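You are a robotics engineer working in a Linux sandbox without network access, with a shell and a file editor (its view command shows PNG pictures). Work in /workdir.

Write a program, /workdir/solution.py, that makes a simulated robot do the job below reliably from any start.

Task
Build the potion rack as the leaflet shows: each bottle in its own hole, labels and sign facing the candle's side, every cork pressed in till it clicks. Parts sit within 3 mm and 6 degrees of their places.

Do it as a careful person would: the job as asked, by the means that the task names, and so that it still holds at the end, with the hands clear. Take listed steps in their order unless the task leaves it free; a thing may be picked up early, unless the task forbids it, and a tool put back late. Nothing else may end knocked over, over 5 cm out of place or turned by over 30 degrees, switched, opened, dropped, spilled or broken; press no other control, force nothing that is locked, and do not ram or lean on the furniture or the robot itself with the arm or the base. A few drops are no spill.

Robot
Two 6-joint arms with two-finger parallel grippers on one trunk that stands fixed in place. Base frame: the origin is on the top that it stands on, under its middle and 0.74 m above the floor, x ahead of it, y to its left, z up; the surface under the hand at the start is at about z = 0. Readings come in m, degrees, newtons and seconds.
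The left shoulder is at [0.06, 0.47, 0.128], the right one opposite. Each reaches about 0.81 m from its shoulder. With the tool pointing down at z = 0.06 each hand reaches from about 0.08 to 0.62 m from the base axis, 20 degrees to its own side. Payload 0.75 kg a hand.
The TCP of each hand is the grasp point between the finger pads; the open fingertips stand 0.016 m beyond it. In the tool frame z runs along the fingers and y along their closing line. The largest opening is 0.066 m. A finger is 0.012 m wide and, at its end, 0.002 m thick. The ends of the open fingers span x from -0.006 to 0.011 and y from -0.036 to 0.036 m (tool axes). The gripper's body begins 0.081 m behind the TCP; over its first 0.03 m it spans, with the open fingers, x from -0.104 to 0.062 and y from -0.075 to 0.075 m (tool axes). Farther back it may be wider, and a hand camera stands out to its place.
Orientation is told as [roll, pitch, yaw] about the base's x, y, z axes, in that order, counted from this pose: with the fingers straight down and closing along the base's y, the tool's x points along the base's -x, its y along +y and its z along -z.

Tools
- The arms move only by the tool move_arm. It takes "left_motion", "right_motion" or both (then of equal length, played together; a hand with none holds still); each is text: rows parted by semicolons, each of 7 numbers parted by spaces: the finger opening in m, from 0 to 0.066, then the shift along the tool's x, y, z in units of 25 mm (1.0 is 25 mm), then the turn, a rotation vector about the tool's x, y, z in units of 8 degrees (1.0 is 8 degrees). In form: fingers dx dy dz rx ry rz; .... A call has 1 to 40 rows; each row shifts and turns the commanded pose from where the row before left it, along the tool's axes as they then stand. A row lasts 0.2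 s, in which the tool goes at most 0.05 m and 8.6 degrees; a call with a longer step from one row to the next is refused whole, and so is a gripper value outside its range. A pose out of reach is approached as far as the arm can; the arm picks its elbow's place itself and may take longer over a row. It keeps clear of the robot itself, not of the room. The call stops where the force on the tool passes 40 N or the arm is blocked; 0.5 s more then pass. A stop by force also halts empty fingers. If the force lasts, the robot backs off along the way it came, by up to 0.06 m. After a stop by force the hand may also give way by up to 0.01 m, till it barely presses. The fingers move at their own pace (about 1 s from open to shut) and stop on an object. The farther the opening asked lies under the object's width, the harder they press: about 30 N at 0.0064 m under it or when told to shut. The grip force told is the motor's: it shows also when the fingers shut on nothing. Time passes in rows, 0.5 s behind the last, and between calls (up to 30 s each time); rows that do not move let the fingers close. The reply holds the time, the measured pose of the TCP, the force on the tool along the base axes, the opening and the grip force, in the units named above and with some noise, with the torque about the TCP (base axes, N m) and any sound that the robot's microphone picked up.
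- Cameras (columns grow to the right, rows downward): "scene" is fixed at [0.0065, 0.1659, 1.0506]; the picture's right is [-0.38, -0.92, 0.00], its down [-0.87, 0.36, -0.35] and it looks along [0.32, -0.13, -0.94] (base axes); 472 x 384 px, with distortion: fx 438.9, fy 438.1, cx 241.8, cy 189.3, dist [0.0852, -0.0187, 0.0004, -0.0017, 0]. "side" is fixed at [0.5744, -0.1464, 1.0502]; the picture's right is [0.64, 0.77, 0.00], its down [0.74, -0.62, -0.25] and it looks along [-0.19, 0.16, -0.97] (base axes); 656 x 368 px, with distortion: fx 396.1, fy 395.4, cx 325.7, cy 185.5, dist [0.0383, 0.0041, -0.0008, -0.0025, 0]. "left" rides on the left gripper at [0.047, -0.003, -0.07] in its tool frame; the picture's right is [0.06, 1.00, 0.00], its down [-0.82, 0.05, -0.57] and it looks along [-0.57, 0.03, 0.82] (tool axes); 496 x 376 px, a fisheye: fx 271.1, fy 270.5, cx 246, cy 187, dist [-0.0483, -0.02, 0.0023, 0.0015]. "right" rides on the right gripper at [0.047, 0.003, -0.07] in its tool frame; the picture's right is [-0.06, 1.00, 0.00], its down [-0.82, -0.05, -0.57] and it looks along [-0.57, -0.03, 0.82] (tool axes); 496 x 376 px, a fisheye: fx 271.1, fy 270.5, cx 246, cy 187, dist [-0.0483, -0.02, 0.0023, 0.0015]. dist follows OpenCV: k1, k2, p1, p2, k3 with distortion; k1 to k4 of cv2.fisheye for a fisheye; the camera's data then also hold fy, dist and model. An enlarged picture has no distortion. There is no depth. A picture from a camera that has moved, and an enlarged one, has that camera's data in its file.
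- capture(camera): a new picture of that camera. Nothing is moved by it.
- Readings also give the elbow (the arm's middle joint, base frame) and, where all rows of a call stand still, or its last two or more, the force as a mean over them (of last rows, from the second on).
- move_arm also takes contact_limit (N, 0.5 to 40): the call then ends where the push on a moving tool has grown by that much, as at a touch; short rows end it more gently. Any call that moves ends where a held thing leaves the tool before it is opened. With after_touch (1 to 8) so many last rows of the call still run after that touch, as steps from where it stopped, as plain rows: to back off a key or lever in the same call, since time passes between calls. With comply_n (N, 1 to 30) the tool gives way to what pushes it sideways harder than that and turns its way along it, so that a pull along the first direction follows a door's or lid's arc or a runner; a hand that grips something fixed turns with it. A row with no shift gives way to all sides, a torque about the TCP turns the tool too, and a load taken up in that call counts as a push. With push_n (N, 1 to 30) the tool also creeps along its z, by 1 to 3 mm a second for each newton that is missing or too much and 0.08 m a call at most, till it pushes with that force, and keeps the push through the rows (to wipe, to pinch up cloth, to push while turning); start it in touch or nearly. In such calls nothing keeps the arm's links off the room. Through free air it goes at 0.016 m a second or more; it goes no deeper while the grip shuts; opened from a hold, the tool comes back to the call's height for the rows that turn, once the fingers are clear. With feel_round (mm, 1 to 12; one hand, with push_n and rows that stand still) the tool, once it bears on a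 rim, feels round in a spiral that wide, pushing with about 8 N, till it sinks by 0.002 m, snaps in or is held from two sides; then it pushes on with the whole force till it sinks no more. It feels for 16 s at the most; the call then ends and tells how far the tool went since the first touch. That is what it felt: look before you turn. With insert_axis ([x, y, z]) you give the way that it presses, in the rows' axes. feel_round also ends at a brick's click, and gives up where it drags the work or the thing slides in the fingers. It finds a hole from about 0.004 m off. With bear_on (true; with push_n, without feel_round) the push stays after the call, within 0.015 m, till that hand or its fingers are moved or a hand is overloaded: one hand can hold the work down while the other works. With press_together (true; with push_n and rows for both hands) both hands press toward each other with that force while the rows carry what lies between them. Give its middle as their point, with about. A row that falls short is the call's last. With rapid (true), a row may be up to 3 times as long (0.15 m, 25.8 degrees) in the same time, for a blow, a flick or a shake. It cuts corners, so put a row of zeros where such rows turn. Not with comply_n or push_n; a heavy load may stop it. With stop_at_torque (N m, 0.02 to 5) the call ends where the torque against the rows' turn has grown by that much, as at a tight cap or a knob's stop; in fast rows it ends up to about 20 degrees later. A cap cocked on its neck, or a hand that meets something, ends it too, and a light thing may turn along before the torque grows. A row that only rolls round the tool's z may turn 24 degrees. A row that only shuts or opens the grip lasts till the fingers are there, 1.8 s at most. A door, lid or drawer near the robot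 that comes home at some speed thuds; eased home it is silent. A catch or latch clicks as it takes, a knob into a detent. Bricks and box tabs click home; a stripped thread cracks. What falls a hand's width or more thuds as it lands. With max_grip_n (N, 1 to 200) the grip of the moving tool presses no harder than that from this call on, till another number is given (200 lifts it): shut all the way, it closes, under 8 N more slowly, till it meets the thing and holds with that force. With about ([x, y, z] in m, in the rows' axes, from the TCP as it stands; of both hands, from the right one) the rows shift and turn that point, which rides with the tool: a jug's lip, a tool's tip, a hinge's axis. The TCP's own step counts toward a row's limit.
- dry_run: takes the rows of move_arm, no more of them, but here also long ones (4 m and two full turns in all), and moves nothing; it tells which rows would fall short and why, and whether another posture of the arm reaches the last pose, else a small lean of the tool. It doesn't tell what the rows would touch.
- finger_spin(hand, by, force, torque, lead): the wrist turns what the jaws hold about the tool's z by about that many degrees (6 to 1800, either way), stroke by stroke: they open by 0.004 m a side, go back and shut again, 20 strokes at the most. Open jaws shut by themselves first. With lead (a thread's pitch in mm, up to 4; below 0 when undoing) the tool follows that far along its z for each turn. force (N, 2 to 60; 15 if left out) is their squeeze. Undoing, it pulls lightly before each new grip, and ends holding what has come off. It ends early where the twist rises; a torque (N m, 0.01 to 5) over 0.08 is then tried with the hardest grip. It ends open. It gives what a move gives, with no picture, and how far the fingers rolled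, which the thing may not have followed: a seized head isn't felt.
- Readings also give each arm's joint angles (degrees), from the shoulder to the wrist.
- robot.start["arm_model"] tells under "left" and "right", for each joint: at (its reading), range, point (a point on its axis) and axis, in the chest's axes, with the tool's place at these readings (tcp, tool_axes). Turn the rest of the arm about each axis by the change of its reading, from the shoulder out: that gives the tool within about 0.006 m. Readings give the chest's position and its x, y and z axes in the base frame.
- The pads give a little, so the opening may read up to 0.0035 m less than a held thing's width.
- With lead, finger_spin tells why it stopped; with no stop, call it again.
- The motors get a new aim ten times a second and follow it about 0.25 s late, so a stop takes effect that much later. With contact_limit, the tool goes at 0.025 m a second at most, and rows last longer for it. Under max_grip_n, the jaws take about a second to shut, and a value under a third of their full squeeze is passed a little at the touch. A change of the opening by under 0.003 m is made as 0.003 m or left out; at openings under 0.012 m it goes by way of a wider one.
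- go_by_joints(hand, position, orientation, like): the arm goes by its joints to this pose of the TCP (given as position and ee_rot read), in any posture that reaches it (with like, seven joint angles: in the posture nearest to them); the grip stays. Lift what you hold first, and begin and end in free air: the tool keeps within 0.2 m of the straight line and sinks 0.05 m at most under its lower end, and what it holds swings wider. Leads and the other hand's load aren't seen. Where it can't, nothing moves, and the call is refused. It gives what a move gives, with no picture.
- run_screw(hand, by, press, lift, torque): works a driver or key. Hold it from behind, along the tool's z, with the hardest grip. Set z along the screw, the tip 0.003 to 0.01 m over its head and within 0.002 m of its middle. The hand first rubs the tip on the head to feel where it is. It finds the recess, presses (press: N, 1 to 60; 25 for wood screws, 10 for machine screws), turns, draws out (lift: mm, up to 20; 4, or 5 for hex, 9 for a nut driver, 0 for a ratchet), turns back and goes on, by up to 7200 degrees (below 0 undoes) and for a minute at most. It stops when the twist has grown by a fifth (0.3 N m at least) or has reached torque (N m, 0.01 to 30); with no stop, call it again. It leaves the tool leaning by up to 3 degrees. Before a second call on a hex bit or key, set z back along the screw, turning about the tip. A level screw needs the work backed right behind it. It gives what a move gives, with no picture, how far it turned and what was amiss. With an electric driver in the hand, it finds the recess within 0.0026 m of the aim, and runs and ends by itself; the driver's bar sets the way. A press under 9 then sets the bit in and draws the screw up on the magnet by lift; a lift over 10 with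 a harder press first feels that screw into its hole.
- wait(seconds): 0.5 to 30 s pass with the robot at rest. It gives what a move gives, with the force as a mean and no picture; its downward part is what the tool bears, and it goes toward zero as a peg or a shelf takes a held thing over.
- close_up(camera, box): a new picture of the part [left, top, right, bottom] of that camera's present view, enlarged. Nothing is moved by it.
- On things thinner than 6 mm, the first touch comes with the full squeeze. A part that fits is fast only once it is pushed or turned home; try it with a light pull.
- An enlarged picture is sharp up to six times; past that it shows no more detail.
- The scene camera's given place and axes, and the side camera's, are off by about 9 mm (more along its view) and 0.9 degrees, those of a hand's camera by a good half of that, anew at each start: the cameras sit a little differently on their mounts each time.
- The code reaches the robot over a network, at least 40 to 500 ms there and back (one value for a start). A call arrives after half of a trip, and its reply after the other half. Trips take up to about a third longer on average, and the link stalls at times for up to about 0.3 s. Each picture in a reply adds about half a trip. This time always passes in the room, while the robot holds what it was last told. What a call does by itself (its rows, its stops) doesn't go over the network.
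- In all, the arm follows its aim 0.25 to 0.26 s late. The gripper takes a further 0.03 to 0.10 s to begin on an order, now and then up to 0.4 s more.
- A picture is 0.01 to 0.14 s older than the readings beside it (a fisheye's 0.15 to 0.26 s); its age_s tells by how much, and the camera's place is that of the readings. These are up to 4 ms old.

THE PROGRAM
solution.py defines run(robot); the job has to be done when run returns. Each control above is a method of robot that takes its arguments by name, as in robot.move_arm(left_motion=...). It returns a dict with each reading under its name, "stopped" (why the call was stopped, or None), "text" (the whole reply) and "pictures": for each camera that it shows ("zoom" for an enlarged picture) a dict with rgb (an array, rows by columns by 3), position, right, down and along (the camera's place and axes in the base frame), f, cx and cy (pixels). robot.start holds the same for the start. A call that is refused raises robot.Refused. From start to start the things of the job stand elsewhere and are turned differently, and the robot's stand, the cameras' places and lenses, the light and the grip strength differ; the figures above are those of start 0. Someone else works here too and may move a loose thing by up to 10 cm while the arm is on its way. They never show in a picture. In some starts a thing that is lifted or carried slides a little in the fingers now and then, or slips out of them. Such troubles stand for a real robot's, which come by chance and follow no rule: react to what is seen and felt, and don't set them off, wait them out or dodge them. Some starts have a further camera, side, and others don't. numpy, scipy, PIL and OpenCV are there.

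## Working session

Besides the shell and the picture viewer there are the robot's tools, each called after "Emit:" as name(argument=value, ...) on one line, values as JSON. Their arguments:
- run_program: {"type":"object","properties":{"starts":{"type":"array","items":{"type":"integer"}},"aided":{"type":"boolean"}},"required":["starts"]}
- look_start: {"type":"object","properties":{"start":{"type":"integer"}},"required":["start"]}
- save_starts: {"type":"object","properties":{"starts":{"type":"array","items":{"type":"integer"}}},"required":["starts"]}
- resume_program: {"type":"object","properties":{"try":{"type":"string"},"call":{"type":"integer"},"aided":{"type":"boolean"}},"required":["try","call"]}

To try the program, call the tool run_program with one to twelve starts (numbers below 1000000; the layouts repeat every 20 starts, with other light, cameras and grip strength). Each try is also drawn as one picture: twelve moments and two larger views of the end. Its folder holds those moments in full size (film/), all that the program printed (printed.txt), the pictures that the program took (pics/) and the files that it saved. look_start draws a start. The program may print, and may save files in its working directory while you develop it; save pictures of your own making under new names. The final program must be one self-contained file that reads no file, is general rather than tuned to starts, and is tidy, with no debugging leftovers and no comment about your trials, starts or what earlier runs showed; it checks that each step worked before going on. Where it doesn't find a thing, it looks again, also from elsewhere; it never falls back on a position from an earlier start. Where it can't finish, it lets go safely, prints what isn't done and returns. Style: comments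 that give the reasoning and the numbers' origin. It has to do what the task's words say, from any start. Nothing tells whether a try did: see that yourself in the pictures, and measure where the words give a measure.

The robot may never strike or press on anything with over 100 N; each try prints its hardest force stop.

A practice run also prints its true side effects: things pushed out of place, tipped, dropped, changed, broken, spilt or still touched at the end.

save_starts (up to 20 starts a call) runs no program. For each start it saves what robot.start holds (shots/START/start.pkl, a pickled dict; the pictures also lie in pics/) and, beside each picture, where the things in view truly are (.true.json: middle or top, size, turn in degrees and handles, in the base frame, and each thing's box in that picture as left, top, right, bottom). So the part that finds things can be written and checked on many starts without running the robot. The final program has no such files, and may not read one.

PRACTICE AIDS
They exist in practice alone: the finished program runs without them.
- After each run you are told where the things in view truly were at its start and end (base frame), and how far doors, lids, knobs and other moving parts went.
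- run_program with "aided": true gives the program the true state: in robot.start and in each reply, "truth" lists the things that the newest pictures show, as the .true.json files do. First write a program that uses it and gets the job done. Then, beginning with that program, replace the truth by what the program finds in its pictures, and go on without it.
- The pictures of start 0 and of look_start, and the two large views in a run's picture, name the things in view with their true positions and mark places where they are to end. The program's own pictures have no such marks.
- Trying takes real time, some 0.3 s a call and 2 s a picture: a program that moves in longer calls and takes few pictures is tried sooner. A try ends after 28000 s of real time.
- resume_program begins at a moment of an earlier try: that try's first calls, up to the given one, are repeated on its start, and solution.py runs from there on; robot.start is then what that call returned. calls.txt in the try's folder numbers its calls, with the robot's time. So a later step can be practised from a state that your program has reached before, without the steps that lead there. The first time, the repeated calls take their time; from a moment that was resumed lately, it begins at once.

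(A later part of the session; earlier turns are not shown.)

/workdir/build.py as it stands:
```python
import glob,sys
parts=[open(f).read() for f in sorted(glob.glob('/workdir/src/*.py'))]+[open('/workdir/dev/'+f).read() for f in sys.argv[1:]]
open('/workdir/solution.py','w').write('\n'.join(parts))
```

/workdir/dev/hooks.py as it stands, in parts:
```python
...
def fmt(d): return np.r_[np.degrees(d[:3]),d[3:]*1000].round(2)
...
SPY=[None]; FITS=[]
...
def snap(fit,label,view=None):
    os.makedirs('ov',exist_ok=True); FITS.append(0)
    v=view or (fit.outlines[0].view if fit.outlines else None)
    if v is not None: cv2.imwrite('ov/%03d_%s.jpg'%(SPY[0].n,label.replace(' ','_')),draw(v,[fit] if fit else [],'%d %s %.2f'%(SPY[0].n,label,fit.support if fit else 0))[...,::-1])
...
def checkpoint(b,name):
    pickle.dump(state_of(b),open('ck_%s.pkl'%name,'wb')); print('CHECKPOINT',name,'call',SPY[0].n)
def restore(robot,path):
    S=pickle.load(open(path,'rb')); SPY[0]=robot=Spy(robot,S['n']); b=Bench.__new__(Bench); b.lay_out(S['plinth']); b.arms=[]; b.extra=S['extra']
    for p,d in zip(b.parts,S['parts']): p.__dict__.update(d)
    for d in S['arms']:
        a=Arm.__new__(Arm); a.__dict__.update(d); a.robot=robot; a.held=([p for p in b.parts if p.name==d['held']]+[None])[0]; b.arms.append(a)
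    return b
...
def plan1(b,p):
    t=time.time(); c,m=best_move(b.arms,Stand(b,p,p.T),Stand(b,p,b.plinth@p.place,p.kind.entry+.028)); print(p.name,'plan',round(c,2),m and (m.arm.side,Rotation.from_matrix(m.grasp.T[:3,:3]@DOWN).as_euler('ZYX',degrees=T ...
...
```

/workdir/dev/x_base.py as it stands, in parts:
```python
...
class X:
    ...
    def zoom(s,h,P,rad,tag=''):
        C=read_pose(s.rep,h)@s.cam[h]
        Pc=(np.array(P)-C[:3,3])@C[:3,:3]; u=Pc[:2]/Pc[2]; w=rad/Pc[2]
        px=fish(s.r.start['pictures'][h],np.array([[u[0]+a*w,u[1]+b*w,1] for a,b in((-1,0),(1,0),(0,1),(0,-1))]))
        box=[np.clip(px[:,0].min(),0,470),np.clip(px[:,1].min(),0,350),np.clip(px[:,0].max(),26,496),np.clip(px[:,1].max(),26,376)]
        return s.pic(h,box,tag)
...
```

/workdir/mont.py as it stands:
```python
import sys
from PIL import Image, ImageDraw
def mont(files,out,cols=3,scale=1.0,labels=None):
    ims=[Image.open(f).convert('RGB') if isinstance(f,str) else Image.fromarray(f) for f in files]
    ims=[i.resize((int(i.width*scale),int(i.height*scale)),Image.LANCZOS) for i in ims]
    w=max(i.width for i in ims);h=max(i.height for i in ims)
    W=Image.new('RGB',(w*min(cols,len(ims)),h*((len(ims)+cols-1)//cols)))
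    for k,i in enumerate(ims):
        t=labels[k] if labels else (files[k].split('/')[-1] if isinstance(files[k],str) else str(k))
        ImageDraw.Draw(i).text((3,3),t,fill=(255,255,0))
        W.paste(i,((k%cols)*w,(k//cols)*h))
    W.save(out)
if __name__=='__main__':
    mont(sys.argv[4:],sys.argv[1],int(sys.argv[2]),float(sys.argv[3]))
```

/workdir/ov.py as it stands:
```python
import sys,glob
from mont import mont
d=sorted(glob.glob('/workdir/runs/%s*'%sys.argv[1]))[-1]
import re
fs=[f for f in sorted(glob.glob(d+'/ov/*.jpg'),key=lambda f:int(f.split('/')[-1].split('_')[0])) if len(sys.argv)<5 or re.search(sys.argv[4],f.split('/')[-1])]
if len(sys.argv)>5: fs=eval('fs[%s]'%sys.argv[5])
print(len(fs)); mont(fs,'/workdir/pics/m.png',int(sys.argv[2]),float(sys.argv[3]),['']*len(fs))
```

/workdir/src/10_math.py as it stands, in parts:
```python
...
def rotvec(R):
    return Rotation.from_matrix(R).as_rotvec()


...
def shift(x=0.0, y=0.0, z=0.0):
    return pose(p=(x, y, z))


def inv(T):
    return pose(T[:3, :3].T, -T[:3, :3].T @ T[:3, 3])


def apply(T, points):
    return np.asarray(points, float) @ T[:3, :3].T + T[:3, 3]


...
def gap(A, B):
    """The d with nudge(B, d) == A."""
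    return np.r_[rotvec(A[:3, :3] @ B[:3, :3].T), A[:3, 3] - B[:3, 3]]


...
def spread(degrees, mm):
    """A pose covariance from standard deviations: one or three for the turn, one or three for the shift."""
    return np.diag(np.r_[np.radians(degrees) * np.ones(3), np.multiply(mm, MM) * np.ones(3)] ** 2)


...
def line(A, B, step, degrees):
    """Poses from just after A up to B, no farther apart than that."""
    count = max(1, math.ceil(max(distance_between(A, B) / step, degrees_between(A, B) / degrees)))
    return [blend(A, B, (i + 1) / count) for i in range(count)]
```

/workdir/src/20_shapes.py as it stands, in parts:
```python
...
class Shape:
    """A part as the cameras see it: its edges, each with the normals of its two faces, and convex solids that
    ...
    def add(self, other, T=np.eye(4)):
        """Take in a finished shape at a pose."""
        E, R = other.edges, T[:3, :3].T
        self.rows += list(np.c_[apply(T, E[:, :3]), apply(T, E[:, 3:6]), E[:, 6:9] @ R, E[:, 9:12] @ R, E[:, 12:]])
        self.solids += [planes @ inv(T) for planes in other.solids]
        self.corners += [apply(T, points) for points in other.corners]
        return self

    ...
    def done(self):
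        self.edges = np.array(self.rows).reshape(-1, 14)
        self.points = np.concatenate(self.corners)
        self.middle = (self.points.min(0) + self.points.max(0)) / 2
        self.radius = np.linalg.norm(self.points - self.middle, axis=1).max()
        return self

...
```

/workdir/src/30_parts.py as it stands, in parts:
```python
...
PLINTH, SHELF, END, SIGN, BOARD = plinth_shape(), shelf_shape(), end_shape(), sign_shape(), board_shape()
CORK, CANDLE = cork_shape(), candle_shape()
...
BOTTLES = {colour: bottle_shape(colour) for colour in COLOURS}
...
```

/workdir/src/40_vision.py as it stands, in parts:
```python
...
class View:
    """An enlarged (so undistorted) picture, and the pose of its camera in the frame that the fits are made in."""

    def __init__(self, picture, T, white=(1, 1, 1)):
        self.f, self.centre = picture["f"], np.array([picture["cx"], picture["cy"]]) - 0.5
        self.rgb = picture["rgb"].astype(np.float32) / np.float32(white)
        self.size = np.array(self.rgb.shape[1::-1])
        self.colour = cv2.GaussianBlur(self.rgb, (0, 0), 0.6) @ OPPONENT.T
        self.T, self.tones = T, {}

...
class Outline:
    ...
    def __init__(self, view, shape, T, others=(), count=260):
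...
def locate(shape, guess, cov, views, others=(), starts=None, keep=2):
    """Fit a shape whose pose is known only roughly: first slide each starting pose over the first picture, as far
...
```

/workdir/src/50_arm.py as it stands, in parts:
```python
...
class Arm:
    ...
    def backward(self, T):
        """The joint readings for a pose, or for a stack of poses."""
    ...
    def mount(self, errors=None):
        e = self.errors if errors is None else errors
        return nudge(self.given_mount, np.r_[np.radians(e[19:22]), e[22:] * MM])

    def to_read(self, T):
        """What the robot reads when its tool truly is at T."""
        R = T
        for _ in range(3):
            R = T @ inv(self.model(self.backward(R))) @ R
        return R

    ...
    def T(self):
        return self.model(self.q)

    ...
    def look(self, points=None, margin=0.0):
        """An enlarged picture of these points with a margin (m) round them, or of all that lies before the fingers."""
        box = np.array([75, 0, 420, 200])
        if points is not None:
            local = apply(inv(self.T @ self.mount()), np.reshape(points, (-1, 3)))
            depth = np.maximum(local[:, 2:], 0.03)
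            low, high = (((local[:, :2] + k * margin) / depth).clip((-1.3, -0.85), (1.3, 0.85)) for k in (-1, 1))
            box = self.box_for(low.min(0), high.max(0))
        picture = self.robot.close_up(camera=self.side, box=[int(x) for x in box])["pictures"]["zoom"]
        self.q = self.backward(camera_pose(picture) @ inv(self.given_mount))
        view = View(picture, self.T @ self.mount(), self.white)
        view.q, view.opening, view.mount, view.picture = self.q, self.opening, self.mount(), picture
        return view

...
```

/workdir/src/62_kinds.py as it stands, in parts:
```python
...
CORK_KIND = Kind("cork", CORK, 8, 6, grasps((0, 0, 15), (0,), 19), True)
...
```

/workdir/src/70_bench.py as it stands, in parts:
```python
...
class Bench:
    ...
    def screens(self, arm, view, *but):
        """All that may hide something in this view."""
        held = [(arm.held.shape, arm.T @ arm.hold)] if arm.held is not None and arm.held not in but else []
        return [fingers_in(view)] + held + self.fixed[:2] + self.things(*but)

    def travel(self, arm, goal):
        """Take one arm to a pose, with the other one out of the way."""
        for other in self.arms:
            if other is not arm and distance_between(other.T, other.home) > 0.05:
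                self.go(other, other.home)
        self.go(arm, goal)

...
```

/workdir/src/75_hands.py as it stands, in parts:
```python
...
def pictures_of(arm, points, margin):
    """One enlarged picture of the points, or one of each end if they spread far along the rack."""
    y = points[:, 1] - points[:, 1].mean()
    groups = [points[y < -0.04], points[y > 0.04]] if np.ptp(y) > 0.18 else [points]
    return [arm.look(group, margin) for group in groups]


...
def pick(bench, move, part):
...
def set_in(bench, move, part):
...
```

Emit:
resume_program(try="018_start0", call=39)

```text
start 0: the program ran to its end; ended at 203 s after 84 calls; force stops 0; side effects: none; picture: runs/022_start0/film.png
truly, at the start (base frame, m): rack end middle [0.46, 0.275, 0.069], turned -90.0 degrees; rack end middle [0.46, -0.305, 0.069], turned -90.0 degrees; holed shelf middle [0.237, -0.015, 0.018], turned -90.0 degrees; potion bottle middle [0.574, 0.299, 0.033], turned -45.0 degrees; potion bottle middle [0.211, -0.394, 0.033], turned -139.0 degrees; potion bottle middle [0.264, 0.26, 0.041], turned 153.0 degrees; potion bottle middle [0.486, -0.163, 0.041], turned -86.0 degrees; potions sign middle [0.47, -0.015, 0.027], turned -90.0 degrees; resin candle middle [0.563, -0.291, 0.03], turned 22.0 degrees; cork stopper middle [0.171, -0.088, 0.01], turned 13.0 degrees; cork stopper middle [0.219, -0.275, 0.018], turned 14.0 degrees; cork stopper middle [0.374, 0.2, 0.018], turned 121.0 degrees; cork stopper middle [0.305, -0.228, 0.018], turned 58.0 degrees; potion rack plinth middle [0.335, -0.015, 0.015], turned -90.0 degrees; potion project board middle [0.355, -0.015, 0.008], turned -90.0 degrees; potion leaflet middle [0.616, -0.015, 0.133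], turned -90.0 degrees
truly, at the end (base frame, m): rack end middle [0.347, 0.082, 0.074], turned -90.0 degrees; rack end middle [0.347, -0.112, 0.074], turned -90.0 degrees; holed shelf middle [0.347, -0.014, 0.041], turned -90.0 degrees; potion bottle middle [0.574, 0.299, 0.033], turned -45.0 degrees; potion bottle middle [0.211, -0.394, 0.033], turned -139.0 degrees; potion bottle middle [0.264, 0.26, 0.041], turned 153.0 degrees; potion bottle middle [0.486, -0.163, 0.041], turned -86.0 degrees; potions sign middle [0.47, -0.015, 0.027], turned -90.0 degrees; resin candle middle [0.563, -0.291, 0.03], turned 22.0 degrees; cork stopper middle [0.171, -0.088, 0.01], turned 13.0 degrees; cork stopper middle [0.219, -0.275, 0.018], turned 14.0 degrees; cork stopper middle [0.374, 0.2, 0.018], turned 121.0 degrees; cork stopper middle [0.305, -0.228, 0.018], turned 58.0 degrees; potion rack plinth middle [0.335, -0.015, 0.015], turned -90.0 degrees; potion project board middle [0.355, -0.015, 0.008], turned -90.0 degrees; purple t-shirt middle [0.333, 0.479, 0.032], its own corners (two of the hem, then the upper outer ends) [[0.254, 0.475, 0.001], [0.326, 0.483, 0.001], [0.382, 0.381, 0.001], [0.278, 0.556, 0.001]], the middle of its top edge [0.417, 0.457, 0.005], 20% lying open
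 -0.11  0.   -0.02  0.02 -0.43]
CHECKPOINT right_end call 47
   hold right end 0.83 [-0.04 -0.12 -0.24 -0.06  0.06 -0.08]
   rack 0.99 [ 0.07  0.03 -0.01 -0.54 -0.63 -1.3 ] [0.38 0.45 0.18 0.3  0.12 0.75]
      try 10 True [-0.1  0.3  1.9] [0.4 0.8 1.9] [ 0.7  0.9 -1.8] [ 0.2 -0.  -5.1] [-2.5 -2.   0.6]
   hold right end 0.94 [-0.14 -0.15 -0.59  0.01  0.29 -0.23]
   in [ 0.03  0.01  0.31 -0.36  0.26 -5.21]
   down [ 0.16 -0.02  0.11  0.5   0.51  0.93] [0.5 0.2 2.9]
   down 0 [ 0.16 -0.02  0.11  0.5   0.51  0.93] [0.5 0.2 2.9]
   CHECK right end 1.0 0.92 [ 0.03 -0.45 -0.78  0.06  0.04 -0.12] [0.06 0.23 0.18 0.17 0.09 0.89]
left end plan 0.05 ('left', array([0., 0., 0.]), 0.022, 0.022) 0.0
   pre left end 0.93 [-0.72  0.44  0.22 -3.23  0.05 -3.66]
   at grasp [-0.13  0.2   0.08  0.15  0.29 -0.09] 0 [-0.13  0.2   0.08  0.15  0.29 -0.09]
   hold left end 0.93 [ 0.84  0.12  1.64 -1.05  0.89  0.25]
CHECKPOINT left_end call 76
   hold left end 0.98 [-0.2   0.03  0.44 -0.06  0.1   0.05]
   rack 0.99 [-0.14 -0.02  0.22  2.98  0.76  1.45] [0.41 0.49 0.2  1.03 0.36 2.26]
      try 7 True [ 0.3 -0.2  1.1] [ 0.1 -0.9 -0.4] [-0.  -1.5 -2.5] [ 0.1 -0.9 -4.4] [ 0.6 -0.6 -5. ] [-0.5  2.3  3.4]
   hold left end 0.83 [-0.26  0.06  0.65  0.02  0.11  0.07]
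   in [ 0.48  0.16 -0.33  0.62 -0.31 -4.97]
   down [ 0.17  0.01 -0.09  0.32 -0.54 -1.67] [ 6.  -6.8  1.4]
   down 0 [ 0.17  0.01 -0.09  0.32 -0.54 -1.67] [ 6.  -6.8  1.4]
   CHECK left end 0.99 0.9 [-0.01 -0.22  0.82  0.31  0.25 -0.7 ] [0.06 0.25 0.19 0.18 0.09 0.9 ]
shelf plan 1.01 ('right', array([180.,  10.,   0.]), 0.031, 0.031) 0.02
   pre shelf 0.85 [ 0.1  -0.58 -0.01 -1.44  0.12 -2.45]
   at grasp [ 0.19 -0.13 -0.19  0.17 -0.25 -0.45] 0 [ 0.19 -0.13 -0.19  0.17 -0.25 -0.45]
   hold shelf 0.92 [-0.    0.    0.13  0.28 -0.05  0.12]
CHECKPOINT shelf call 105
   hold shelf 0.94 [-0.03 -0.03  0.07  0.    0.03 -0.04]
   rack 0.96 [ 0.2  -0.58  0.18 -0.92 -0.19 -1.97] [0.18 0.08 0.05 0.1  0.17 0.22]
   host right end 0.91 [0.09 0.16 0.05]
   host left end 0.95 [-0.12  0.11 -0.04]
      try 4 True [ 0.3 -0.1  2.4] [ 0.1 -0.7  1.1] [ 0.1 -0.1 -0.1] [-0.2 -1.  -6.1] [-3.5 -6.8 -2. ]
   hold shelf 0.92 [ 0.01 -0.04  0.04 -0.02 -0.01  0.01]
   in [-0.37  0.05 -0.26 -0.49 -0.72 -6.41]
   down [ 0.12 -0.15 -0.3   0.21  0.71 -0.06] [-0.1  0.1  3.8]
   down 0 [ 0.12 -0.15 -0.3   0.21  0.71 -0.06] [-0.1  0.1  3.8]
   CHECK shelf 0.98 0.95 [ 0.11  0.05 -0.19  0.24  0.44 -2.13] [0.06 0.23 0.02 0.03 0.06 0.05]
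CHECKPOINT frame call 123
```

```bash
cd /workdir && grep -v "rack \|^CHECK" runs/022*/printed.txt | head -32
```

```text
right end plan 0.0 ('right', array([0., 0., 0.]), 0.022, 0.022) 0.01
   pre right end 0.95 [ 0.15 -0.07  0.07  0.73 -1.32 -1.95]
   at grasp [0.02 0.07 0.09 0.55 0.66 0.42] 0 [0.02 0.07 0.09 0.55 0.66 0.42]
   hold right end 0.76 [-0.03 -0.11  0.   -0.02  0.02 -0.43]
   hold right end 0.83 [-0.04 -0.12 -0.24 -0.06  0.06 -0.08]
      try 10 True [-0.1  0.3  1.9] [0.4 0.8 1.9] [ 0.7  0.9 -1.8] [ 0.2 -0.  -5.1] [-2.5 -2.   0.6]
   hold right end 0.94 [-0.14 -0.15 -0.59  0.01  0.29 -0.23]
   in [ 0.03  0.01  0.31 -0.36  0.26 -5.21]
   down [ 0.16 -0.02  0.11  0.5   0.51  0.93] [0.5 0.2 2.9]
   down 0 [ 0.16 -0.02  0.11  0.5   0.51  0.93] [0.5 0.2 2.9]
   CHECK right end 1.0 0.92 [ 0.03 -0.45 -0.78  0.06  0.04 -0.12] [0.06 0.23 0.18 0.17 0.09 0.89]
left end plan 0.05 ('left', array([0., 0., 0.]), 0.022, 0.022) 0.0
   pre left end 0.93 [-0.72  0.44  0.22 -3.23  0.05 -3.66]
   at grasp [-0.13  0.2   0.08  0.15  0.29 -0.09] 0 [-0.13  0.2   0.08  0.15  0.29 -0.09]
   hold left end 0.93 [ 0.84  0.12  1.64 -1.05  0.89  0.25]
   hold left end 0.98 [-0.2   0.03  0.44 -0.06  0.1   0.05]
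      try 7 True [ 0.3 -0.2  1.1] [ 0.1 -0.9 -0.4] [-0.  -1.5 -2.5] [ 0.1 -0.9 -4.4] [ 0.6 -0.6 -5. ] [-0.5  2.3  3.4]
   hold left end 0.83 [-0.26  0.06  0.65  0.02  0.11  0.07]
   in [ 0.48  0.16 -0.33  0.62 -0.31 -4.97]
   down [ 0.17  0.01 -0.09  0.32 -0.54 -1.67] [ 6.  -6.8  1.4]
   down 0 [ 0.17  0.01 -0.09  0.32 -0.54 -1.67] [ 6.  -6.8  1.4]
   CHECK left end 0.99 0.9 [-0.01 -0.22  0.82  0.31  0.25 -0.7 ] [0.06 0.25 0.19 0.18 0.09 0.9 ]
shelf plan 1.01 ('right', array([180.,  10.,   0.]), 0.031, 0.031) 0.02
   pre shelf 0.85 [ 0.1  -0.58 -0.01 -1.44  0.12 -2.45]
   at grasp [ 0.19 -0.13 -0.19  0.17 -0.25 -0.45] 0 [ 0.19 -0.13 -0.19  0.17 -0.25 -0.45]
   hold shelf 0.92 [-0.    0.    0.13  0.28 -0.05  0.12]
   hold shelf 0.94 [-0.03 -0.03  0.07  0.    0.03 -0.04]
   host right end 0.91 [0.09 0.16 0.05]
   host left end 0.95 [-0.12  0.11 -0.04]
      try 4 True [ 0.3 -0.1  2.4] [ 0.1 -0.7  1.1] [ 0.1 -0.1 -0.1] [-0.2 -1.  -6.1] [-3.5 -6.8 -2. ]
   hold shelf 0.92 [ 0.01 -0.04  0.04 -0.02 -0.01  0.01]
   in [-0.37  0.05 -0.26 -0.49 -0.72 -6.41]
```

```bash
cd /workdir && cat >> dev/hooks.py <<'E'
def check(b,a,p):
    v=pictures_of(a,apply(p.T,p.shape.points),.02); placed=[x for x in b.parts if x.placed and x is not p]; rack=Shape().add(PLINTH)
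    for x in placed: rack.add(x.shape,x.place)
    r=locate(rack.done(),b.plinth,spread(.5,2.5),v,b.screens(a,v[0],*placed)); T=r.T@p.place
    f=locate(p.shape,T,spread(2,1.5),v,b.screens(a,v[0],p)); snap(f,'check '+p.name); print('   CHECK',p.name,round(r.support,2),round(f.support,2),fmt(gap(f.T,T)),fmt(np.sqrt(np.diag(f.cov))))
E
cat > dev/e6.py <<'E'
def run(robot):
    b=restore(robot,'/workdir/runs/022_start0/ck_frame.pkl')
    for p in b.parts[3:7]:
        m=plan1(b,p); pick(b,m,p); checkpoint(b,p.name.replace(' ','_')); set_in(b,m,p); check(b,m.arm,p)
    checkpoint(b,'bottles')
E
python build.py hooks.py e6.py
```

```text
(no output)
```

Emit:
resume_program(try="022_start0", call=123)

```text
start 0: the program ran to its end; ended at 543 s after 270 calls; force stops 0; side effects: none; picture: runs/023_start0/film.png
truly, at the start (base frame, m): rack end middle [0.46, 0.275, 0.069], turned -90.0 degrees; rack end middle [0.46, -0.305, 0.069], turned -90.0 degrees; holed shelf middle [0.237, -0.015, 0.018], turned -90.0 degrees; potion bottle middle [0.574, 0.299, 0.033], turned -45.0 degrees; potion bottle middle [0.211, -0.394, 0.033], turned -139.0 degrees; potion bottle middle [0.264, 0.26, 0.041], turned 153.0 degrees; potion bottle middle [0.486, -0.163, 0.041], turned -86.0 degrees; potions sign middle [0.47, -0.015, 0.027], turned -90.0 degrees; resin candle middle [0.563, -0.291, 0.03], turned 22.0 degrees; cork stopper middle [0.171, -0.088, 0.01], turned 13.0 degrees; cork stopper middle [0.219, -0.275, 0.018], turned 14.0 degrees; cork stopper middle [0.374, 0.2, 0.018], turned 121.0 degrees; cork stopper middle [0.305, -0.228, 0.018], turned 58.0 degrees; potion rack plinth middle [0.335, -0.015, 0.015], turned -90.0 degrees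; potion project board middle [0.355, -0.015, 0.008], turned -90.0 degrees; potion leaflet middle [0.616, -0.015, 0.133], turned -90.0 degrees
truly, at the end (base frame, m): rack end middle [0.347, 0.084, 0.074], turned -90.0 degrees; rack end middle [0.347, -0.11, 0.074], turned -90.0 degrees; holed shelf middle [0.347, -0.014, 0.041], turned -90.0 degrees; potion bottle middle [0.347, 0.055, 0.054], turned -90.0 degrees; potion bottle middle [0.347, 0.009, 0.054], turned -90.0 degrees; potion bottle middle [0.347, -0.037, 0.054], turned -90.0 degrees; potion bottle middle [0.347, -0.083, 0.054], turned -89.0 degrees; potions sign middle [0.47, -0.015, 0.027], turned -90.0 degrees; resin candle middle [0.563, -0.291, 0.03], turned 22.0 degrees; cork stopper middle [0.171, -0.088, 0.01], turned 13.0 degrees; cork stopper middle [0.219, -0.275, 0.018], turned 14.0 degrees; cork stopper middle [0.374, 0.2, 0.018], turned 121.0 degrees; cork stopper middle [0.305, -0.228, 0.018], turned 58.0 degrees; potion rack plinth middle [0.335, -0.015, 0.015], turned -90.0 degrees; potion project board middle [0.355, -0.015, 0.008], turned -90.0 degrees; purple t-shirt middle [0.333, 0.479, 0.032], its own corners (two of the hem, then the upper outer ends) [[0.254, 0.475, 0.001], [0.326, 0.483, 0.001], [0.382, 0.381, 0.001], [0.278, 0.556, 0.001]], the middle of its top edge [0.417, 0.457, 0.005], 20% lying open
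 pre red bottle 0.68 [-1.3  -1.2  -0.04 -9.8  -3.79 -0.67]
   at grasp [-0.12 -0.19 -0.19  0.47 -0.19 -0.37] 0 [-0.12 -0.19 -0.19  0.47 -0.19 -0.37]
   hold red bottle 0.56 [0.29 1.38 1.05 1.42 1.53 0.54]
CHECKPOINT red_bottle call 278
   hold red bottle 0.58 [-0.33 -1.31 -0.95 -0.3  -0.01 -0.08]
   rack 0.61 [ 0.49 -0.95  0.42  2.65 -3.79 -1.8 ] [0.31 0.1  0.09 0.08 0.47 0.32]
   host shelf 0.91 [ 0.09 -0.    0.09]
      try 11 False [0.2 0.4 0.4] [-0.2 -0.4 -0.8] [-1.1  0.8 -1.4] [-1.2  0.8 -2.3] [-0.5 -0.  -2.6] [-0.6 -0.2 -2.8] [-3.9  6.   5.6]
      try 10 False [ 0.4 -0.2  1.3] [0.9 0.1 2. ] [ 1.1  0.5 -0.6] [ 1.5  0.  -2.2] [ 1.5  0.1 -2.7] [ 1.5 -0.3 -3. ] [ 1.6 -0.9 -3.3] [ 0.6 -2.1 10.4]
      try 5 False [ 0.  -0.8  3.8] [ 0.6 -1.7  1.9] [ 0.4 -1.4 -1.3] [ 0.3 -1.4 -2.7] [ 0.4 -1.7 -2.8] [ 0.4 -1.9 -2.9] [-3.2  7.1  6. ]
   hold red bottle 0.62 [-0.32  1.17  0.5   0.59  0.36 -0.42]
   rack 0.76 [ 1.11 -0.92  0.49  3.39 -7.54 -1.36] [0.16 0.09 0.08 0.08 0.22 0.28]
   host shelf 0.98 [ 0.14  0.   -0.13]
      try 17 True [-0.2  0.2  0.4] [ 0.1 -0.2  1.6] [ 0.9 -1.   1.6] [ 0.9 -0.7  0. ] [ 0.4 -0.3 -2.3] [ 0.4  0.  -3.9] [ -0.8   1.6 -11.8] [-4.6  8.2 -0.7]
   hold red bottle 0.45 [-0.64 -2.12 -0.62 -2.22  0.47 -0.23]
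   in [ -1.27   0.32   0.67  -1.58  -1.65 -10.42]
   down [-0.28  0.02 -0.32  0.29 -0.87 -0.4 ] [-3.6  7.2  0.7]
   down 0 [-0.28  0.02 -0.32  0.29 -0.87 -0.4 ] [-3.6  7.2  0.7]
   CHECK red bottle 0.67 0.57 [-0.81 -0.03 -0.33  0.44 -0.96 -0.77] [0.47 0.3  0.37 0.29 0.52 0.29]
blue bottle plan 0.3 ('right', array([-90.,  10.,   0.]), 0.046, 0.046) 0.01
   pre blue bottle 0.54 [ 0.32 -0.39  0.18 -0.47 -0.15 -0.85]
   at grasp [-0.26  0.5   0.2  -0.23 -0.07 -1.95] 6 [ 0.07 -0.07 -0.02  0.39  0.45 -0.49]
   hold blue bottle 0.42 [ 0.06 -0.48 -0.   -0.82 -0.18  0.16]
CHECKPOINT blue_bottle call 370
   hold blue bottle 0.42 [ 0.3  -0.08  0.08 -0.16 -0.37  0.16]
   rack 0.77 [ 0.38 -0.28  0.64 -1.99  0.2  -2.03] [0.2  0.09 0.18 0.19 0.13 0.2 ]
   host shelf 0.95 [-0.02  0.13  0.05]
      try 6 True [-0.   0.2  1.3] [ 0.9  0.1 -1.6] [ 0.9  0.1 -1.9] [ 0.6 -0.4 -5.5] [-2.3 -2.5  0.7]
   hold blue bottle 0.39 [ 0.12 -1.93  0.99 -1.83 -0.36 -1.18]
   in [-2.09  0.53 -0.85 -0.69 -2.16 -5.11]
   down [ 0.09 -0.14 -0.3   0.71  0.6  -0.12] [ 1.8  2.5 13.6]
   down 6 [ 0.51 -0.21 -0.12  0.74  0.72 -0.15] [ 4.5  5.3 13.5]
   CHECK blue bottle 0.64 0.65 [ 0.97  0.01  0.92 -0.07  1.12 -0.3 ] [0.2  0.22 0.16 0.21 0.2  0.17]
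CHECKPOINT bottles call 393
```

```bash
cd /workdir && head -40 runs/023*/printed.txt | cut -c1-200; python ov.py 023 5 0.58 "pre|hold" "[i for i in range(0,0)] or slice(0,15)"
```

```text
green bottle plan 0.31 ('left', array([90., 10.,  0.]), 0.046, 0.046) 0.02
   pre green bottle 0.27 [ 1.27  0.01 -0.24 -7.48 -0.86  6.98]
   at grasp [ 0.16  0.05  0.    0.87  0.34 -0.34] 0 [ 0.16  0.05  0.    0.87  0.34 -0.34]
   hold green bottle 0.27 [ -0.33 -15.72   0.47 -16.01   0.76   2.07]
CHECKPOINT green_bottle call 131
   hold green bottle 0.43 [-1.24 17.22 -0.85 12.3   2.32 12.92]
   rack 0.73 [-0.79 -0.43  0.45 -4.07  1.51 -3.99] [0.11 0.11 0.14 0.12 0.16 0.32]
   host shelf 0.85 [ 0.06  0.22 -0.15]
      try 6 False [ 0.6 -0.2  1.4] [ 0.4 -0.5  1.3] [ 0.3 -0.7  1. ] [ 2.5 -1.  10.5]
      try 19 False [-0.  -0.6  2.1] [ 0.  -1.2  1.3] [ 0.4 -1.6  1.3] [ 0.4 -1.8  1.2] [-2.8  4.2  6.2]
      try 13 False [ 0.4 -0.1  1.2] [-0.4 -0.9  1.5] [-0.5 -2.   1.5] [-0.6 -2.1  1.4] [-0.5 -2.2  1.4] [-0.1 -2.6  1.1] [-1.7  3.6  9.1]
   hold green bottle 0.4 [ -0.79 -10.7    0.6  -11.93   0.87  -2.37]
   rack 0.69 [-1.03 -0.55 -0.23 -3.67  2.88 -2.09] [0.28 0.11 0.21 0.21 0.14 0.23]
   host shelf 0.76 [-0.02 -0.04  0.13]
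      try 11 True [0.  0.1 1.2] [ 0.   0.2 -0.4] [-0.4  0.9 -4.1] [-0.4  1.1 -4.7] [-1.1  1.4  4.5]
   hold green bottle 0.36 [ 0.83 10.12  0.2  11.36 -0.99  2.24]
   in [-10.03  -0.5   -0.29  -0.63  -8.86  -3.59]
   hold green bottle 0.36 [-0.33  0.08 -0.18  0.07  0.44  0.09]
   rack 0.84 [-0.63 -0.67  0.22 -2.8   2.56 -1.77] [0.26 0.09 0.18 0.18 0.13 0.2 ]
   host shelf 0.91 [-0.05 -0.01 -0.1 ]
      try 3 True [0.1 0.3 1.4] [ 0.4 -0.9  0.2] [ 0.5 -0.6 -2.4] [ 0.6  0.2 -7.7] [-3.8  6.9 -1.4]
   hold green bottle 0.29 [ -1.37 -14.64   0.02 -15.12  -0.38   1.17]
   in [ 15.19   1.56   0.3   -0.12  16.28 -11.22]
   down [ 0.75  0.06 -0.13  1.43  4.24 -2.07] [ 3.7 -1.9 -1.3]
   down 5 [ 0.18 -0.33 -0.47  1.04 -0.03  1.72] [ 1.9  2.7 -3.2]
   CHECK green bottle 0.88 0.61 [ 0.08  0.23 -0.03  0.03 -0.28  0.43] [0.25 0.22 0.17 0.22 0.24 0.22]
purple bottle plan 1.06 ('right', array([ 90., -10.,   0.]), 0.046, 0.046) 0.01
   pre purple bottle 0.38 [-0.22  0.14  0.36  0.12 -2.06 -0.83]
   at grasp [ 0.2  -0.22  0.47 -1.04  0.73 -0.72] 2 [ 0.45 -0.66  0.05  0.67  0.58  0.12]
   hold purple bottle 0.28 [ -0.37 -12.36   0.21  -9.6    0.42  -2.29]
CHECKPOINT purple_bottle call 231
   hold purple bottle 0.47 [-0.29 14.   -0.45  8.33 -0.07  3.16]
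   rack 1.0 [ 0.06 -0.26  0.09 -0.69 -1.24 -1.25] [0.32 0.17 0.13 0.08 0.6  0.38]
   host shelf 1.0 [ 0.01  0.03 -0.08]
      try 23 True [0.7 1.5 2.3] [ 0.2  1.1 -1.6] [-0.8 -0.6 -7.9] [-1.8 -4.7  0.2]
   hold purple bottle 0.43 [-0.06  0.15 -0.32  0.65  0.07 -0.02]
   in [-0.69  0.29  0.66 -0.65 -0.85 -8.12]
   down [-0.69  0.45  0.15 -1.15 -1.44 -2.23] [ 1.5  1.2 11.1]
   down 4 [ 0.1   0.13 -0.32 -0.64  0.07 -1.7 ] [1.1 3.4 0.9]
   CHECK purple bottle 0.85 0.52 [ 0.27  0.05  0.07 -0.69  0.28 -0.26] [0.34 0.28 0.34 0.27 0.42 0.26]
15
```

View /workdir/pics/m.png

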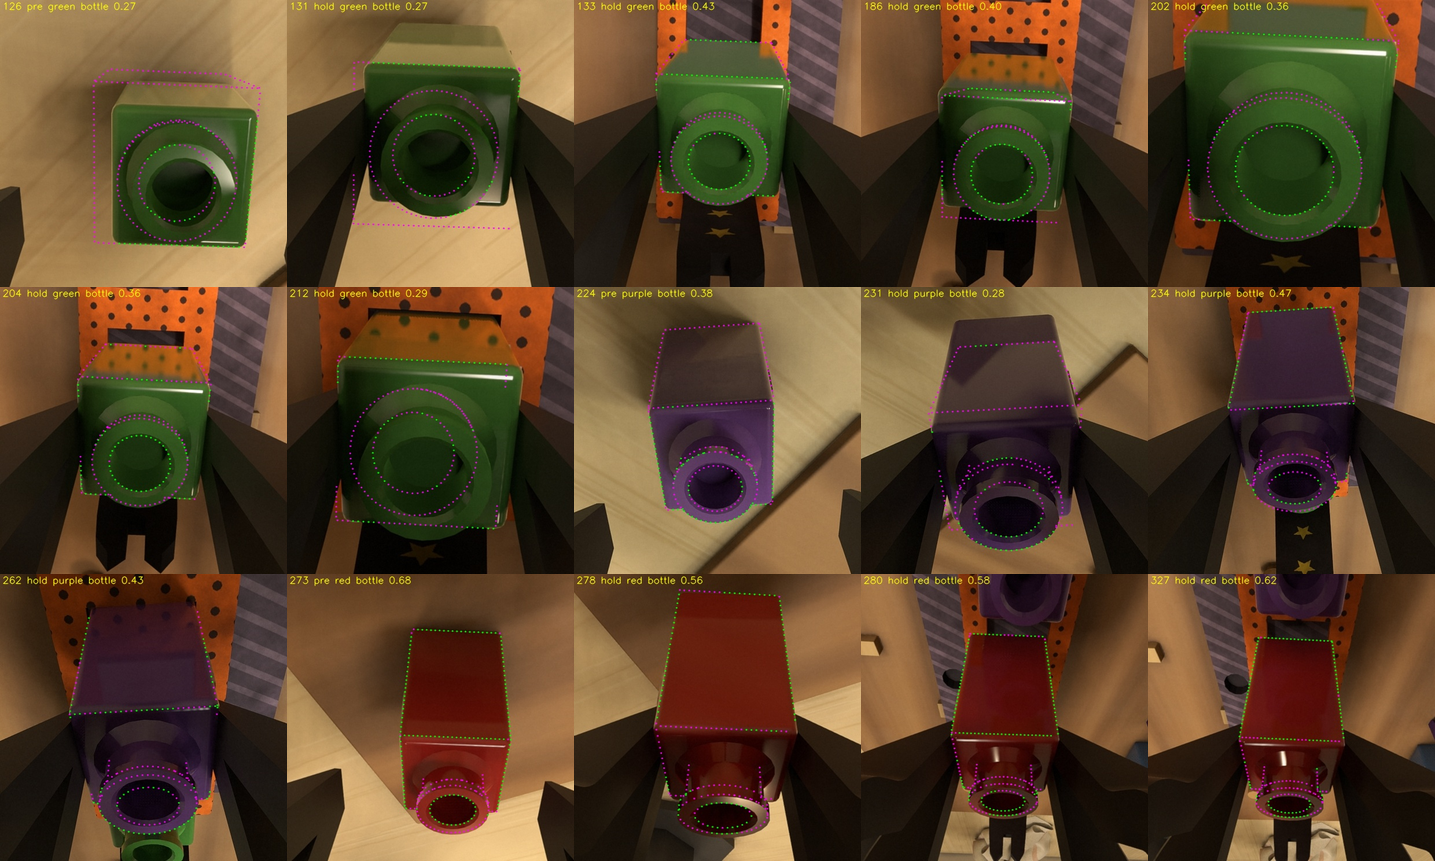

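```bash
cd /workdir && cat >> dev/hooks.py <<'E'
_locate=locate; LOG=[]
def _name(s):
    for n,x in dict(PLINTH=PLINTH,SHELF=SHELF,END=END,SIGN=SIGN,CORK=CORK,CANDLE=CANDLE,BOARD=BOARD,**BOTTLES).items():
        if s is x: return n
    return s.__dict__
def locate(shape,guess,cov,views,others=(),starts=None,keep=2):
    f=_locate(shape,guess,cov,views,others,starts,keep); os.makedirs('log',exist_ok=True); LOG.append(0); import sys
    pickle.dump(dict(n=SPY[0].n,by=sys._getframe(1).f_code.co_name,shape=_name(shape),guess=guess,cov=cov,views=[(v.picture,v.T,v.white,v.scale) for v in views],others=[(_name(s),T) for s,T in others],starts=starts,keep=keep,T=f.T,support=f.support),open('log/%04d_%03d.pkl'%(len(LOG),SPY[0].n),'wb'))
    return f
E
cat >> dev/lib.py <<'E'
def _shape(n):
    if isinstance(n,str): return BOTTLES[n] if n in BOTTLES else globals()[n]
    s=Shape(); s.__dict__.update(n); return s
def loadlog(run,pred=lambda d:True):
    out=[]
    for f in sorted(glob.glob('/workdir/runs/%s*/log/*.pkl'%run)):
        d=pickle.load(open(f,'rb')); d['name']=d['shape'] if isinstance(d['shape'],str) else 'other'
        if pred(d):
            d['shape']=_shape(d['shape']); d['views']=[View(*v) for v in d['views']]; d['others']=[(_shape(n),T) for n,T in d['others']]; out.append(d)
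    return out
E
python - <<'E'
p='/workdir/src/40_vision.py'; s=open(p).read()
a=s.index("    def __init__(self, picture, T, white"); b=s.index("        self.size = np.array(self.rgb")
s=s[:a]+'''    def __init__(self, picture, T, white=(1, 1, 1), scale=1.0):
        self.picture, self.white, self.scale = picture, white, scale
        rgb = cv2.resize(picture["rgb"].astype(np.float32), None, fx=scale, fy=scale, interpolation=cv2.INTER_AREA)
        self.f, self.centre = picture["f"] * scale, np.array([picture["cx"], picture["cy"]]) * scale - 0.5
        self.rgb = rgb / np.float32(white)
'''+s[b:]
open(p,'w').write(s)
p='/workdir/src/50_arm.py'; s=open(p).read()
s=s.replace('''        view = View(picture, self.T @ self.mount(), self.white)
        view.q, view.opening, view.mount, view.picture = self.q, self.opening, self.mount(), picture''','''        # The shapes are good to 0.2 mm, which is to stay within a pixel.
        scale = 1.0 if points is None else min(1.0, 5000 * np.median(depth) / picture["f"])
        view = View(picture, self.T @ self.mount(), self.white, scale)
        view.q, view.opening, view.mount = self.q, self.opening, self.mount()''')
open(p,'w').write(s)
E
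cat > dev/e6.py <<'E'
def run(robot):
    b=restore(robot,'/workdir/runs/023_start0/ck_bottles.pkl')
    for p in b.parts[7:]:
        m=plan1(b,p); pick(b,m,p); checkpoint(b,p.name.replace(' ','_'))
        if p.kind is CORK_KIND: p.kind.entry=.008
        try: set_in(b,m,p)
        except Failure as e: print(e); return
        check(b,m.arm,p)
    checkpoint(b,'all')
E
python build.py hooks.py e6.py; python - <<'E'
from mont import mont
import glob
fs=sorted(glob.glob('/workdir/runs/023_start0/pics/*zoom.png')); print(len(fs),fs[-30:])
E
```

```text
25 ['/workdir/runs/023_start0/pics/151_zoom.png', '/workdir/runs/023_start0/pics/155_zoom.png', '/workdir/runs/023_start0/pics/161_zoom.png', '/workdir/runs/023_start0/pics/163_zoom.png', '/workdir/runs/023_start0/pics/220_zoom.png', '/workdir/runs/023_start0/pics/237_zoom.png', '/workdir/runs/023_start0/pics/239_zoom.png', '/workdir/runs/023_start0/pics/248_zoom.png', '/workdir/runs/023_start0/pics/257_zoom.png', '/workdir/runs/023_start0/pics/261_zoom.png', '/workdir/runs/023_start0/pics/268_zoom.png', '/workdir/runs/023_start0/pics/272_zoom.png', '/workdir/runs/023_start0/pics/301_zoom.png', '/workdir/runs/023_start0/pics/309_zoom.png', '/workdir/runs/023_start0/pics/313_zoom.png', '/workdir/runs/023_start0/pics/318_zoom.png', '/workdir/runs/023_start0/pics/321_zoom.png', '/workdir/runs/023_start0/pics/370_zoom.png', '/workdir/runs/023_start0/pics/395_zoom.png', '/workdir/runs/023_start0/pics/400_zoom.png', '/workdir/runs/023_start0/pics/403_zoom.png', '/workdir/runs/023_start0/pics/415_zoom.png', '/workdir/runs/023_start0/pics/417_zoom.png', '/workdir/runs/023_start0/pics/428_zoom.png', '/workdir/runs/023_start0/pics/439_zoom.png']
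```

Emit:
resume_program(try="023_start0", call=393)

```text
start 0: the program crashed; ended at 575 s after 22 calls; force stops 0; side effects: none; picture: runs/024_start0/film.png
truly, at the start (base frame, m): rack end middle [0.46, 0.275, 0.069], turned -90.0 degrees; rack end middle [0.46, -0.305, 0.069], turned -90.0 degrees; holed shelf middle [0.237, -0.015, 0.018], turned -90.0 degrees; potion bottle middle [0.574, 0.299, 0.033], turned -45.0 degrees; potion bottle middle [0.211, -0.394, 0.033], turned -139.0 degrees; potion bottle middle [0.264, 0.26, 0.041], turned 153.0 degrees; potion bottle middle [0.486, -0.163, 0.041], turned -86.0 degrees; potions sign middle [0.47, -0.015, 0.027], turned -90.0 degrees; resin candle middle [0.563, -0.291, 0.03], turned 22.0 degrees; cork stopper middle [0.171, -0.088, 0.01], turned 13.0 degrees; cork stopper middle [0.219, -0.275, 0.018], turned 14.0 degrees; cork stopper middle [0.374, 0.2, 0.018], turned 121.0 degrees; cork stopper middle [0.305, -0.228, 0.018], turned 58.0 degrees; potion rack plinth middle [0.335, -0.015, 0.015], turned -90.0 degrees; potion project board middle [0.355, -0.015, 0.008], turned -90.0 degrees; potion leaflet middle [0.616, -0.015, 0.133], turned -90.0 degrees
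truly, at the end (base frame, m): rack end middle [0.347, 0.084, 0.074], turned -90.0 degrees; rack end middle [0.347, -0.11, 0.074], turned -90.0 degrees; holed shelf middle [0.347, -0.014, 0.041], turned -90.0 degrees; potion bottle middle [0.347, 0.055, 0.054], turned -90.0 degrees; potion bottle middle [0.347, 0.009, 0.054], turned -90.0 degrees; potion bottle middle [0.347, -0.037, 0.054], turned -90.0 degrees; potion bottle middle [0.347, -0.083, 0.054], turned -89.0 degrees; potions sign middle [0.47, -0.015, 0.027], turned -90.0 degrees; resin candle middle [0.563, -0.291, 0.03], turned 22.0 degrees; cork stopper middle [0.171, -0.088, 0.01], turned 13.0 degrees; cork stopper middle [0.219, -0.275, 0.018], turned 14.0 degrees; cork stopper middle [0.374, 0.2, 0.018], turned 121.0 degrees; cork stopper middle [0.305, -0.228, 0.018], turned 58.0 degrees; potion rack plinth middle [0.335, -0.015, 0.015], turned -90.0 degrees; potion project board middle [0.355, -0.015, 0.008], turned -90.0 degrees; cotton napkin middle [0.354, -0.488, 0.023], its own corners [[0.36, -0.498, 0.001], [0.314, -0.585, 0.001], [0.379, -0.514, 0.001], [0.401, -0.366, 0.001]], 21% lying open
cork of the green bottle plan 0.96 ('left', array([  0., -10.,   0.]), 0.035, 0.035) 0.13
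   pre cork of the green bottle 1.0 [ 1.01 -0.2   0.   10.81 -3.59 -3.99]
   at grasp [ 0.29  0.68  4.21 44.23 40.16 40.99] 15 [ 0.13  0.43  3.12 34.79 32.4  32.04]
Traceback (most recent call last):
  File "solution.py", line 1317, in run
    m=plan1(b,p); pick(b,m,p); checkpoint(b,p.name.replace(' ','_'))
                  ~~~~^^^^^^^
  File "solution.py", line 1166, in pick
    raise Failure("the fingers missed the " + part.name)
<run_path>.Failure: the fingers missed the cork of the green bottle
```

```bash
cd /workdir && tail -25 runs/024*/calls.txt | cut -c1-220 | head -8; python - <<'E'
import pickle
S=pickle.load(open('/workdir/shots/0/start.pkl','rb'))
for s in('left','right'):
    m=S['arm_model'][s]; print(s,m['at'],m['range'])
print(S['text'][:1500])
E
ls runs/024*/film
```

```text
391 540.1 s move_arm
392 542.3 s move_arm
393 542.4 s close_up
394 548.3 s move_arm
395 553.7 s move_arm
396 553.8 s close_up
397 556.8 s move_arm
398 560.0 s move_arm
left [51.45, 14.74, 0.0, 71.92, -0.01, 93.95, 51.36] [[-175.0, 175.0], [-104.0, 70.0], [0.0, 0.0], [2.0, 178.0], [-175.0, 175.0], [-105.0, 126.0], [-175.0, 175.0]]
right [51.09, 12.66, 0.0, 74.9, -0.01, 93.18, 50.99] [[-175.0, 175.0], [-104.0, 70.0], [0.0, 0.0], [2.0, 178.0], [-175.0, 175.0], [-105.0, 126.0], [-175.0, 175.0]]
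clock: 0.0
left_position: [0.3289, 0.1326, 0.2208]
left_ee_rot: [0.5, 0.3, 0.0]
left_contact_force: [-0.6, 0.1, 0.2]
left_wrist_torque: [-0.01, -0.03, 0.0]
left_opening: 0.066
left_gripper_force: 0.0
left_joint angles: [51.5, 14.7, 0.0, 71.9, 0.0, 93.9, 51.4]
left_elbow: [0.143, 0.3651, 0.4031]
right_position: [0.3244, -0.1425, 0.2208]
right_ee_rot: [-0.6, 0.4, 0.1]
right_contact_force: [0.8, 0.7, 0.7]
right_wrist_torque: [0.01, 0.04, -0.04]
right_opening: 0.066
right_gripper_force: 0.1
right_joint angles: [51.1, 12.7, 0.0, 74.9, 0.0, 93.2, 51.0]
right_elbow: [0.1378, -0.3739, 0.4081]
chest position: [-0.0, -0.0001, 0.1283]
chest axes: [[1.0, 0.0, 0.0], [0.0, 1.0, 0.0], [0.0, 0.0, 1.0]]
00_203s.png
01_230s.png
02_242s.png
03_270s.png
04_301s.png
05_336s.png
06_354s.png
07_397s.png
08_441s.png
09_495s.png
10_522s.png
11_575s.png
```

View /workdir/runs/024_start0/film.png

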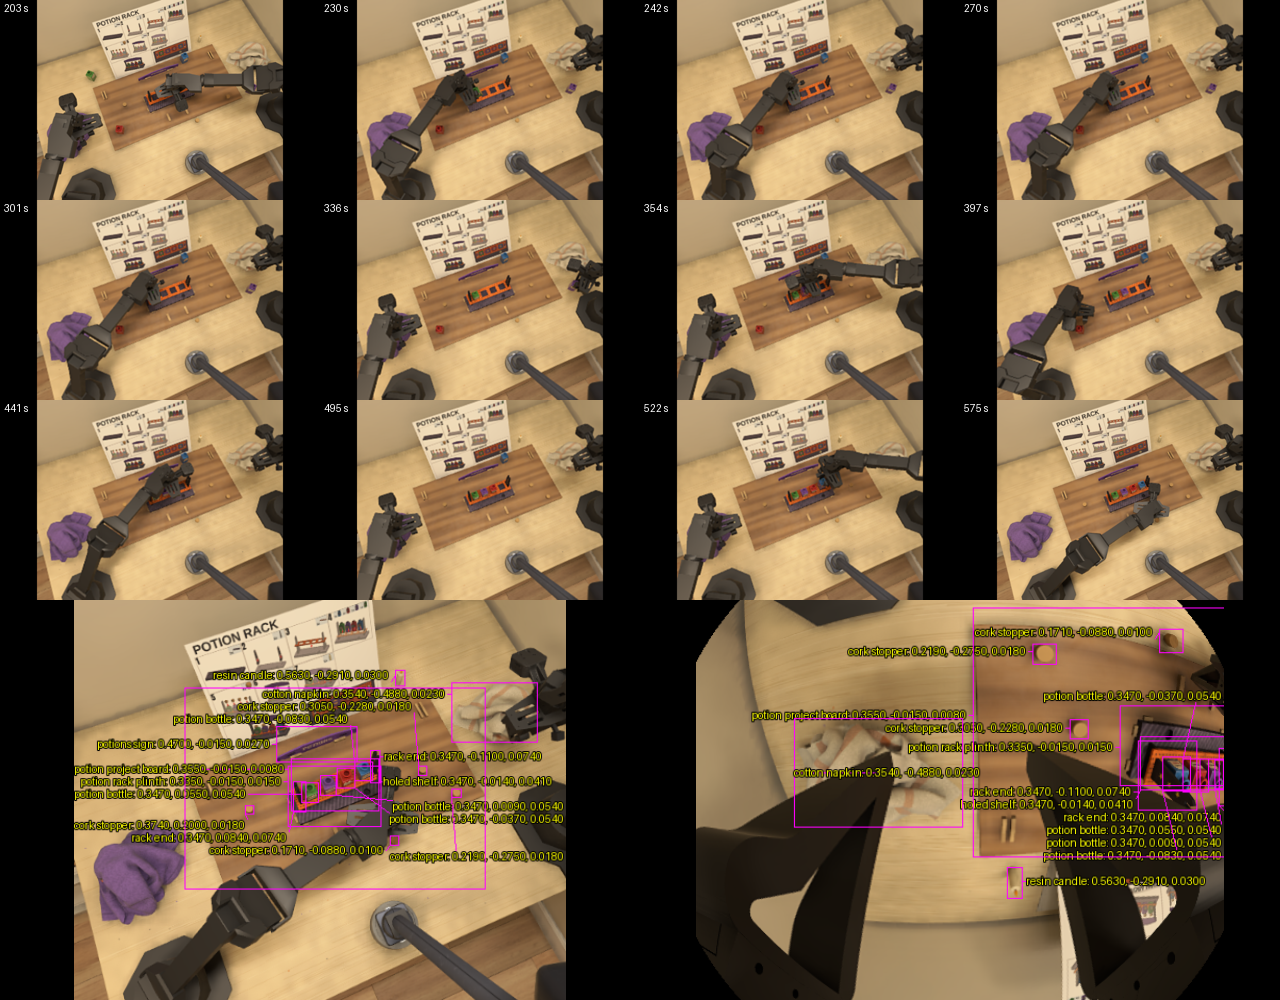

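```bash
cd /workdir && cat > dev/e7.py <<'E'
def rows_for(a,aims):
    rows=[];A=a.aim
    for T in aims:
        st=inv(A)@T; rows.append(" ".join(f"{x:.5f}" for x in (a.grip,*st[:3,3]/.025,*np.degrees(rotvec(st[:3,:3]))/8))); A=T
    return "; ".join(rows)
def run(robot):
    b=restore(robot,'/workdir/runs/023_start0/ck_bottles.pkl'); p=b.parts[7]; m=plan1(b,p); a=m.arm; T=m.start.T@m.grasp.T
    b.travel(a,T@shift(z=-.06)); print(a.reply['text'][-400:]); print(fmt(gap(a.T,T@shift(z=-.06))),a.q, a.backward(T))
    r=SPY[0].dry_run(left_motion=rows_for(a,[a.to_read(x) for x in line(a.T,T,.02,5)])); print(r['text']); print(r.keys())
E
python build.py hooks.py e7.py
```

```text
(no output)
```

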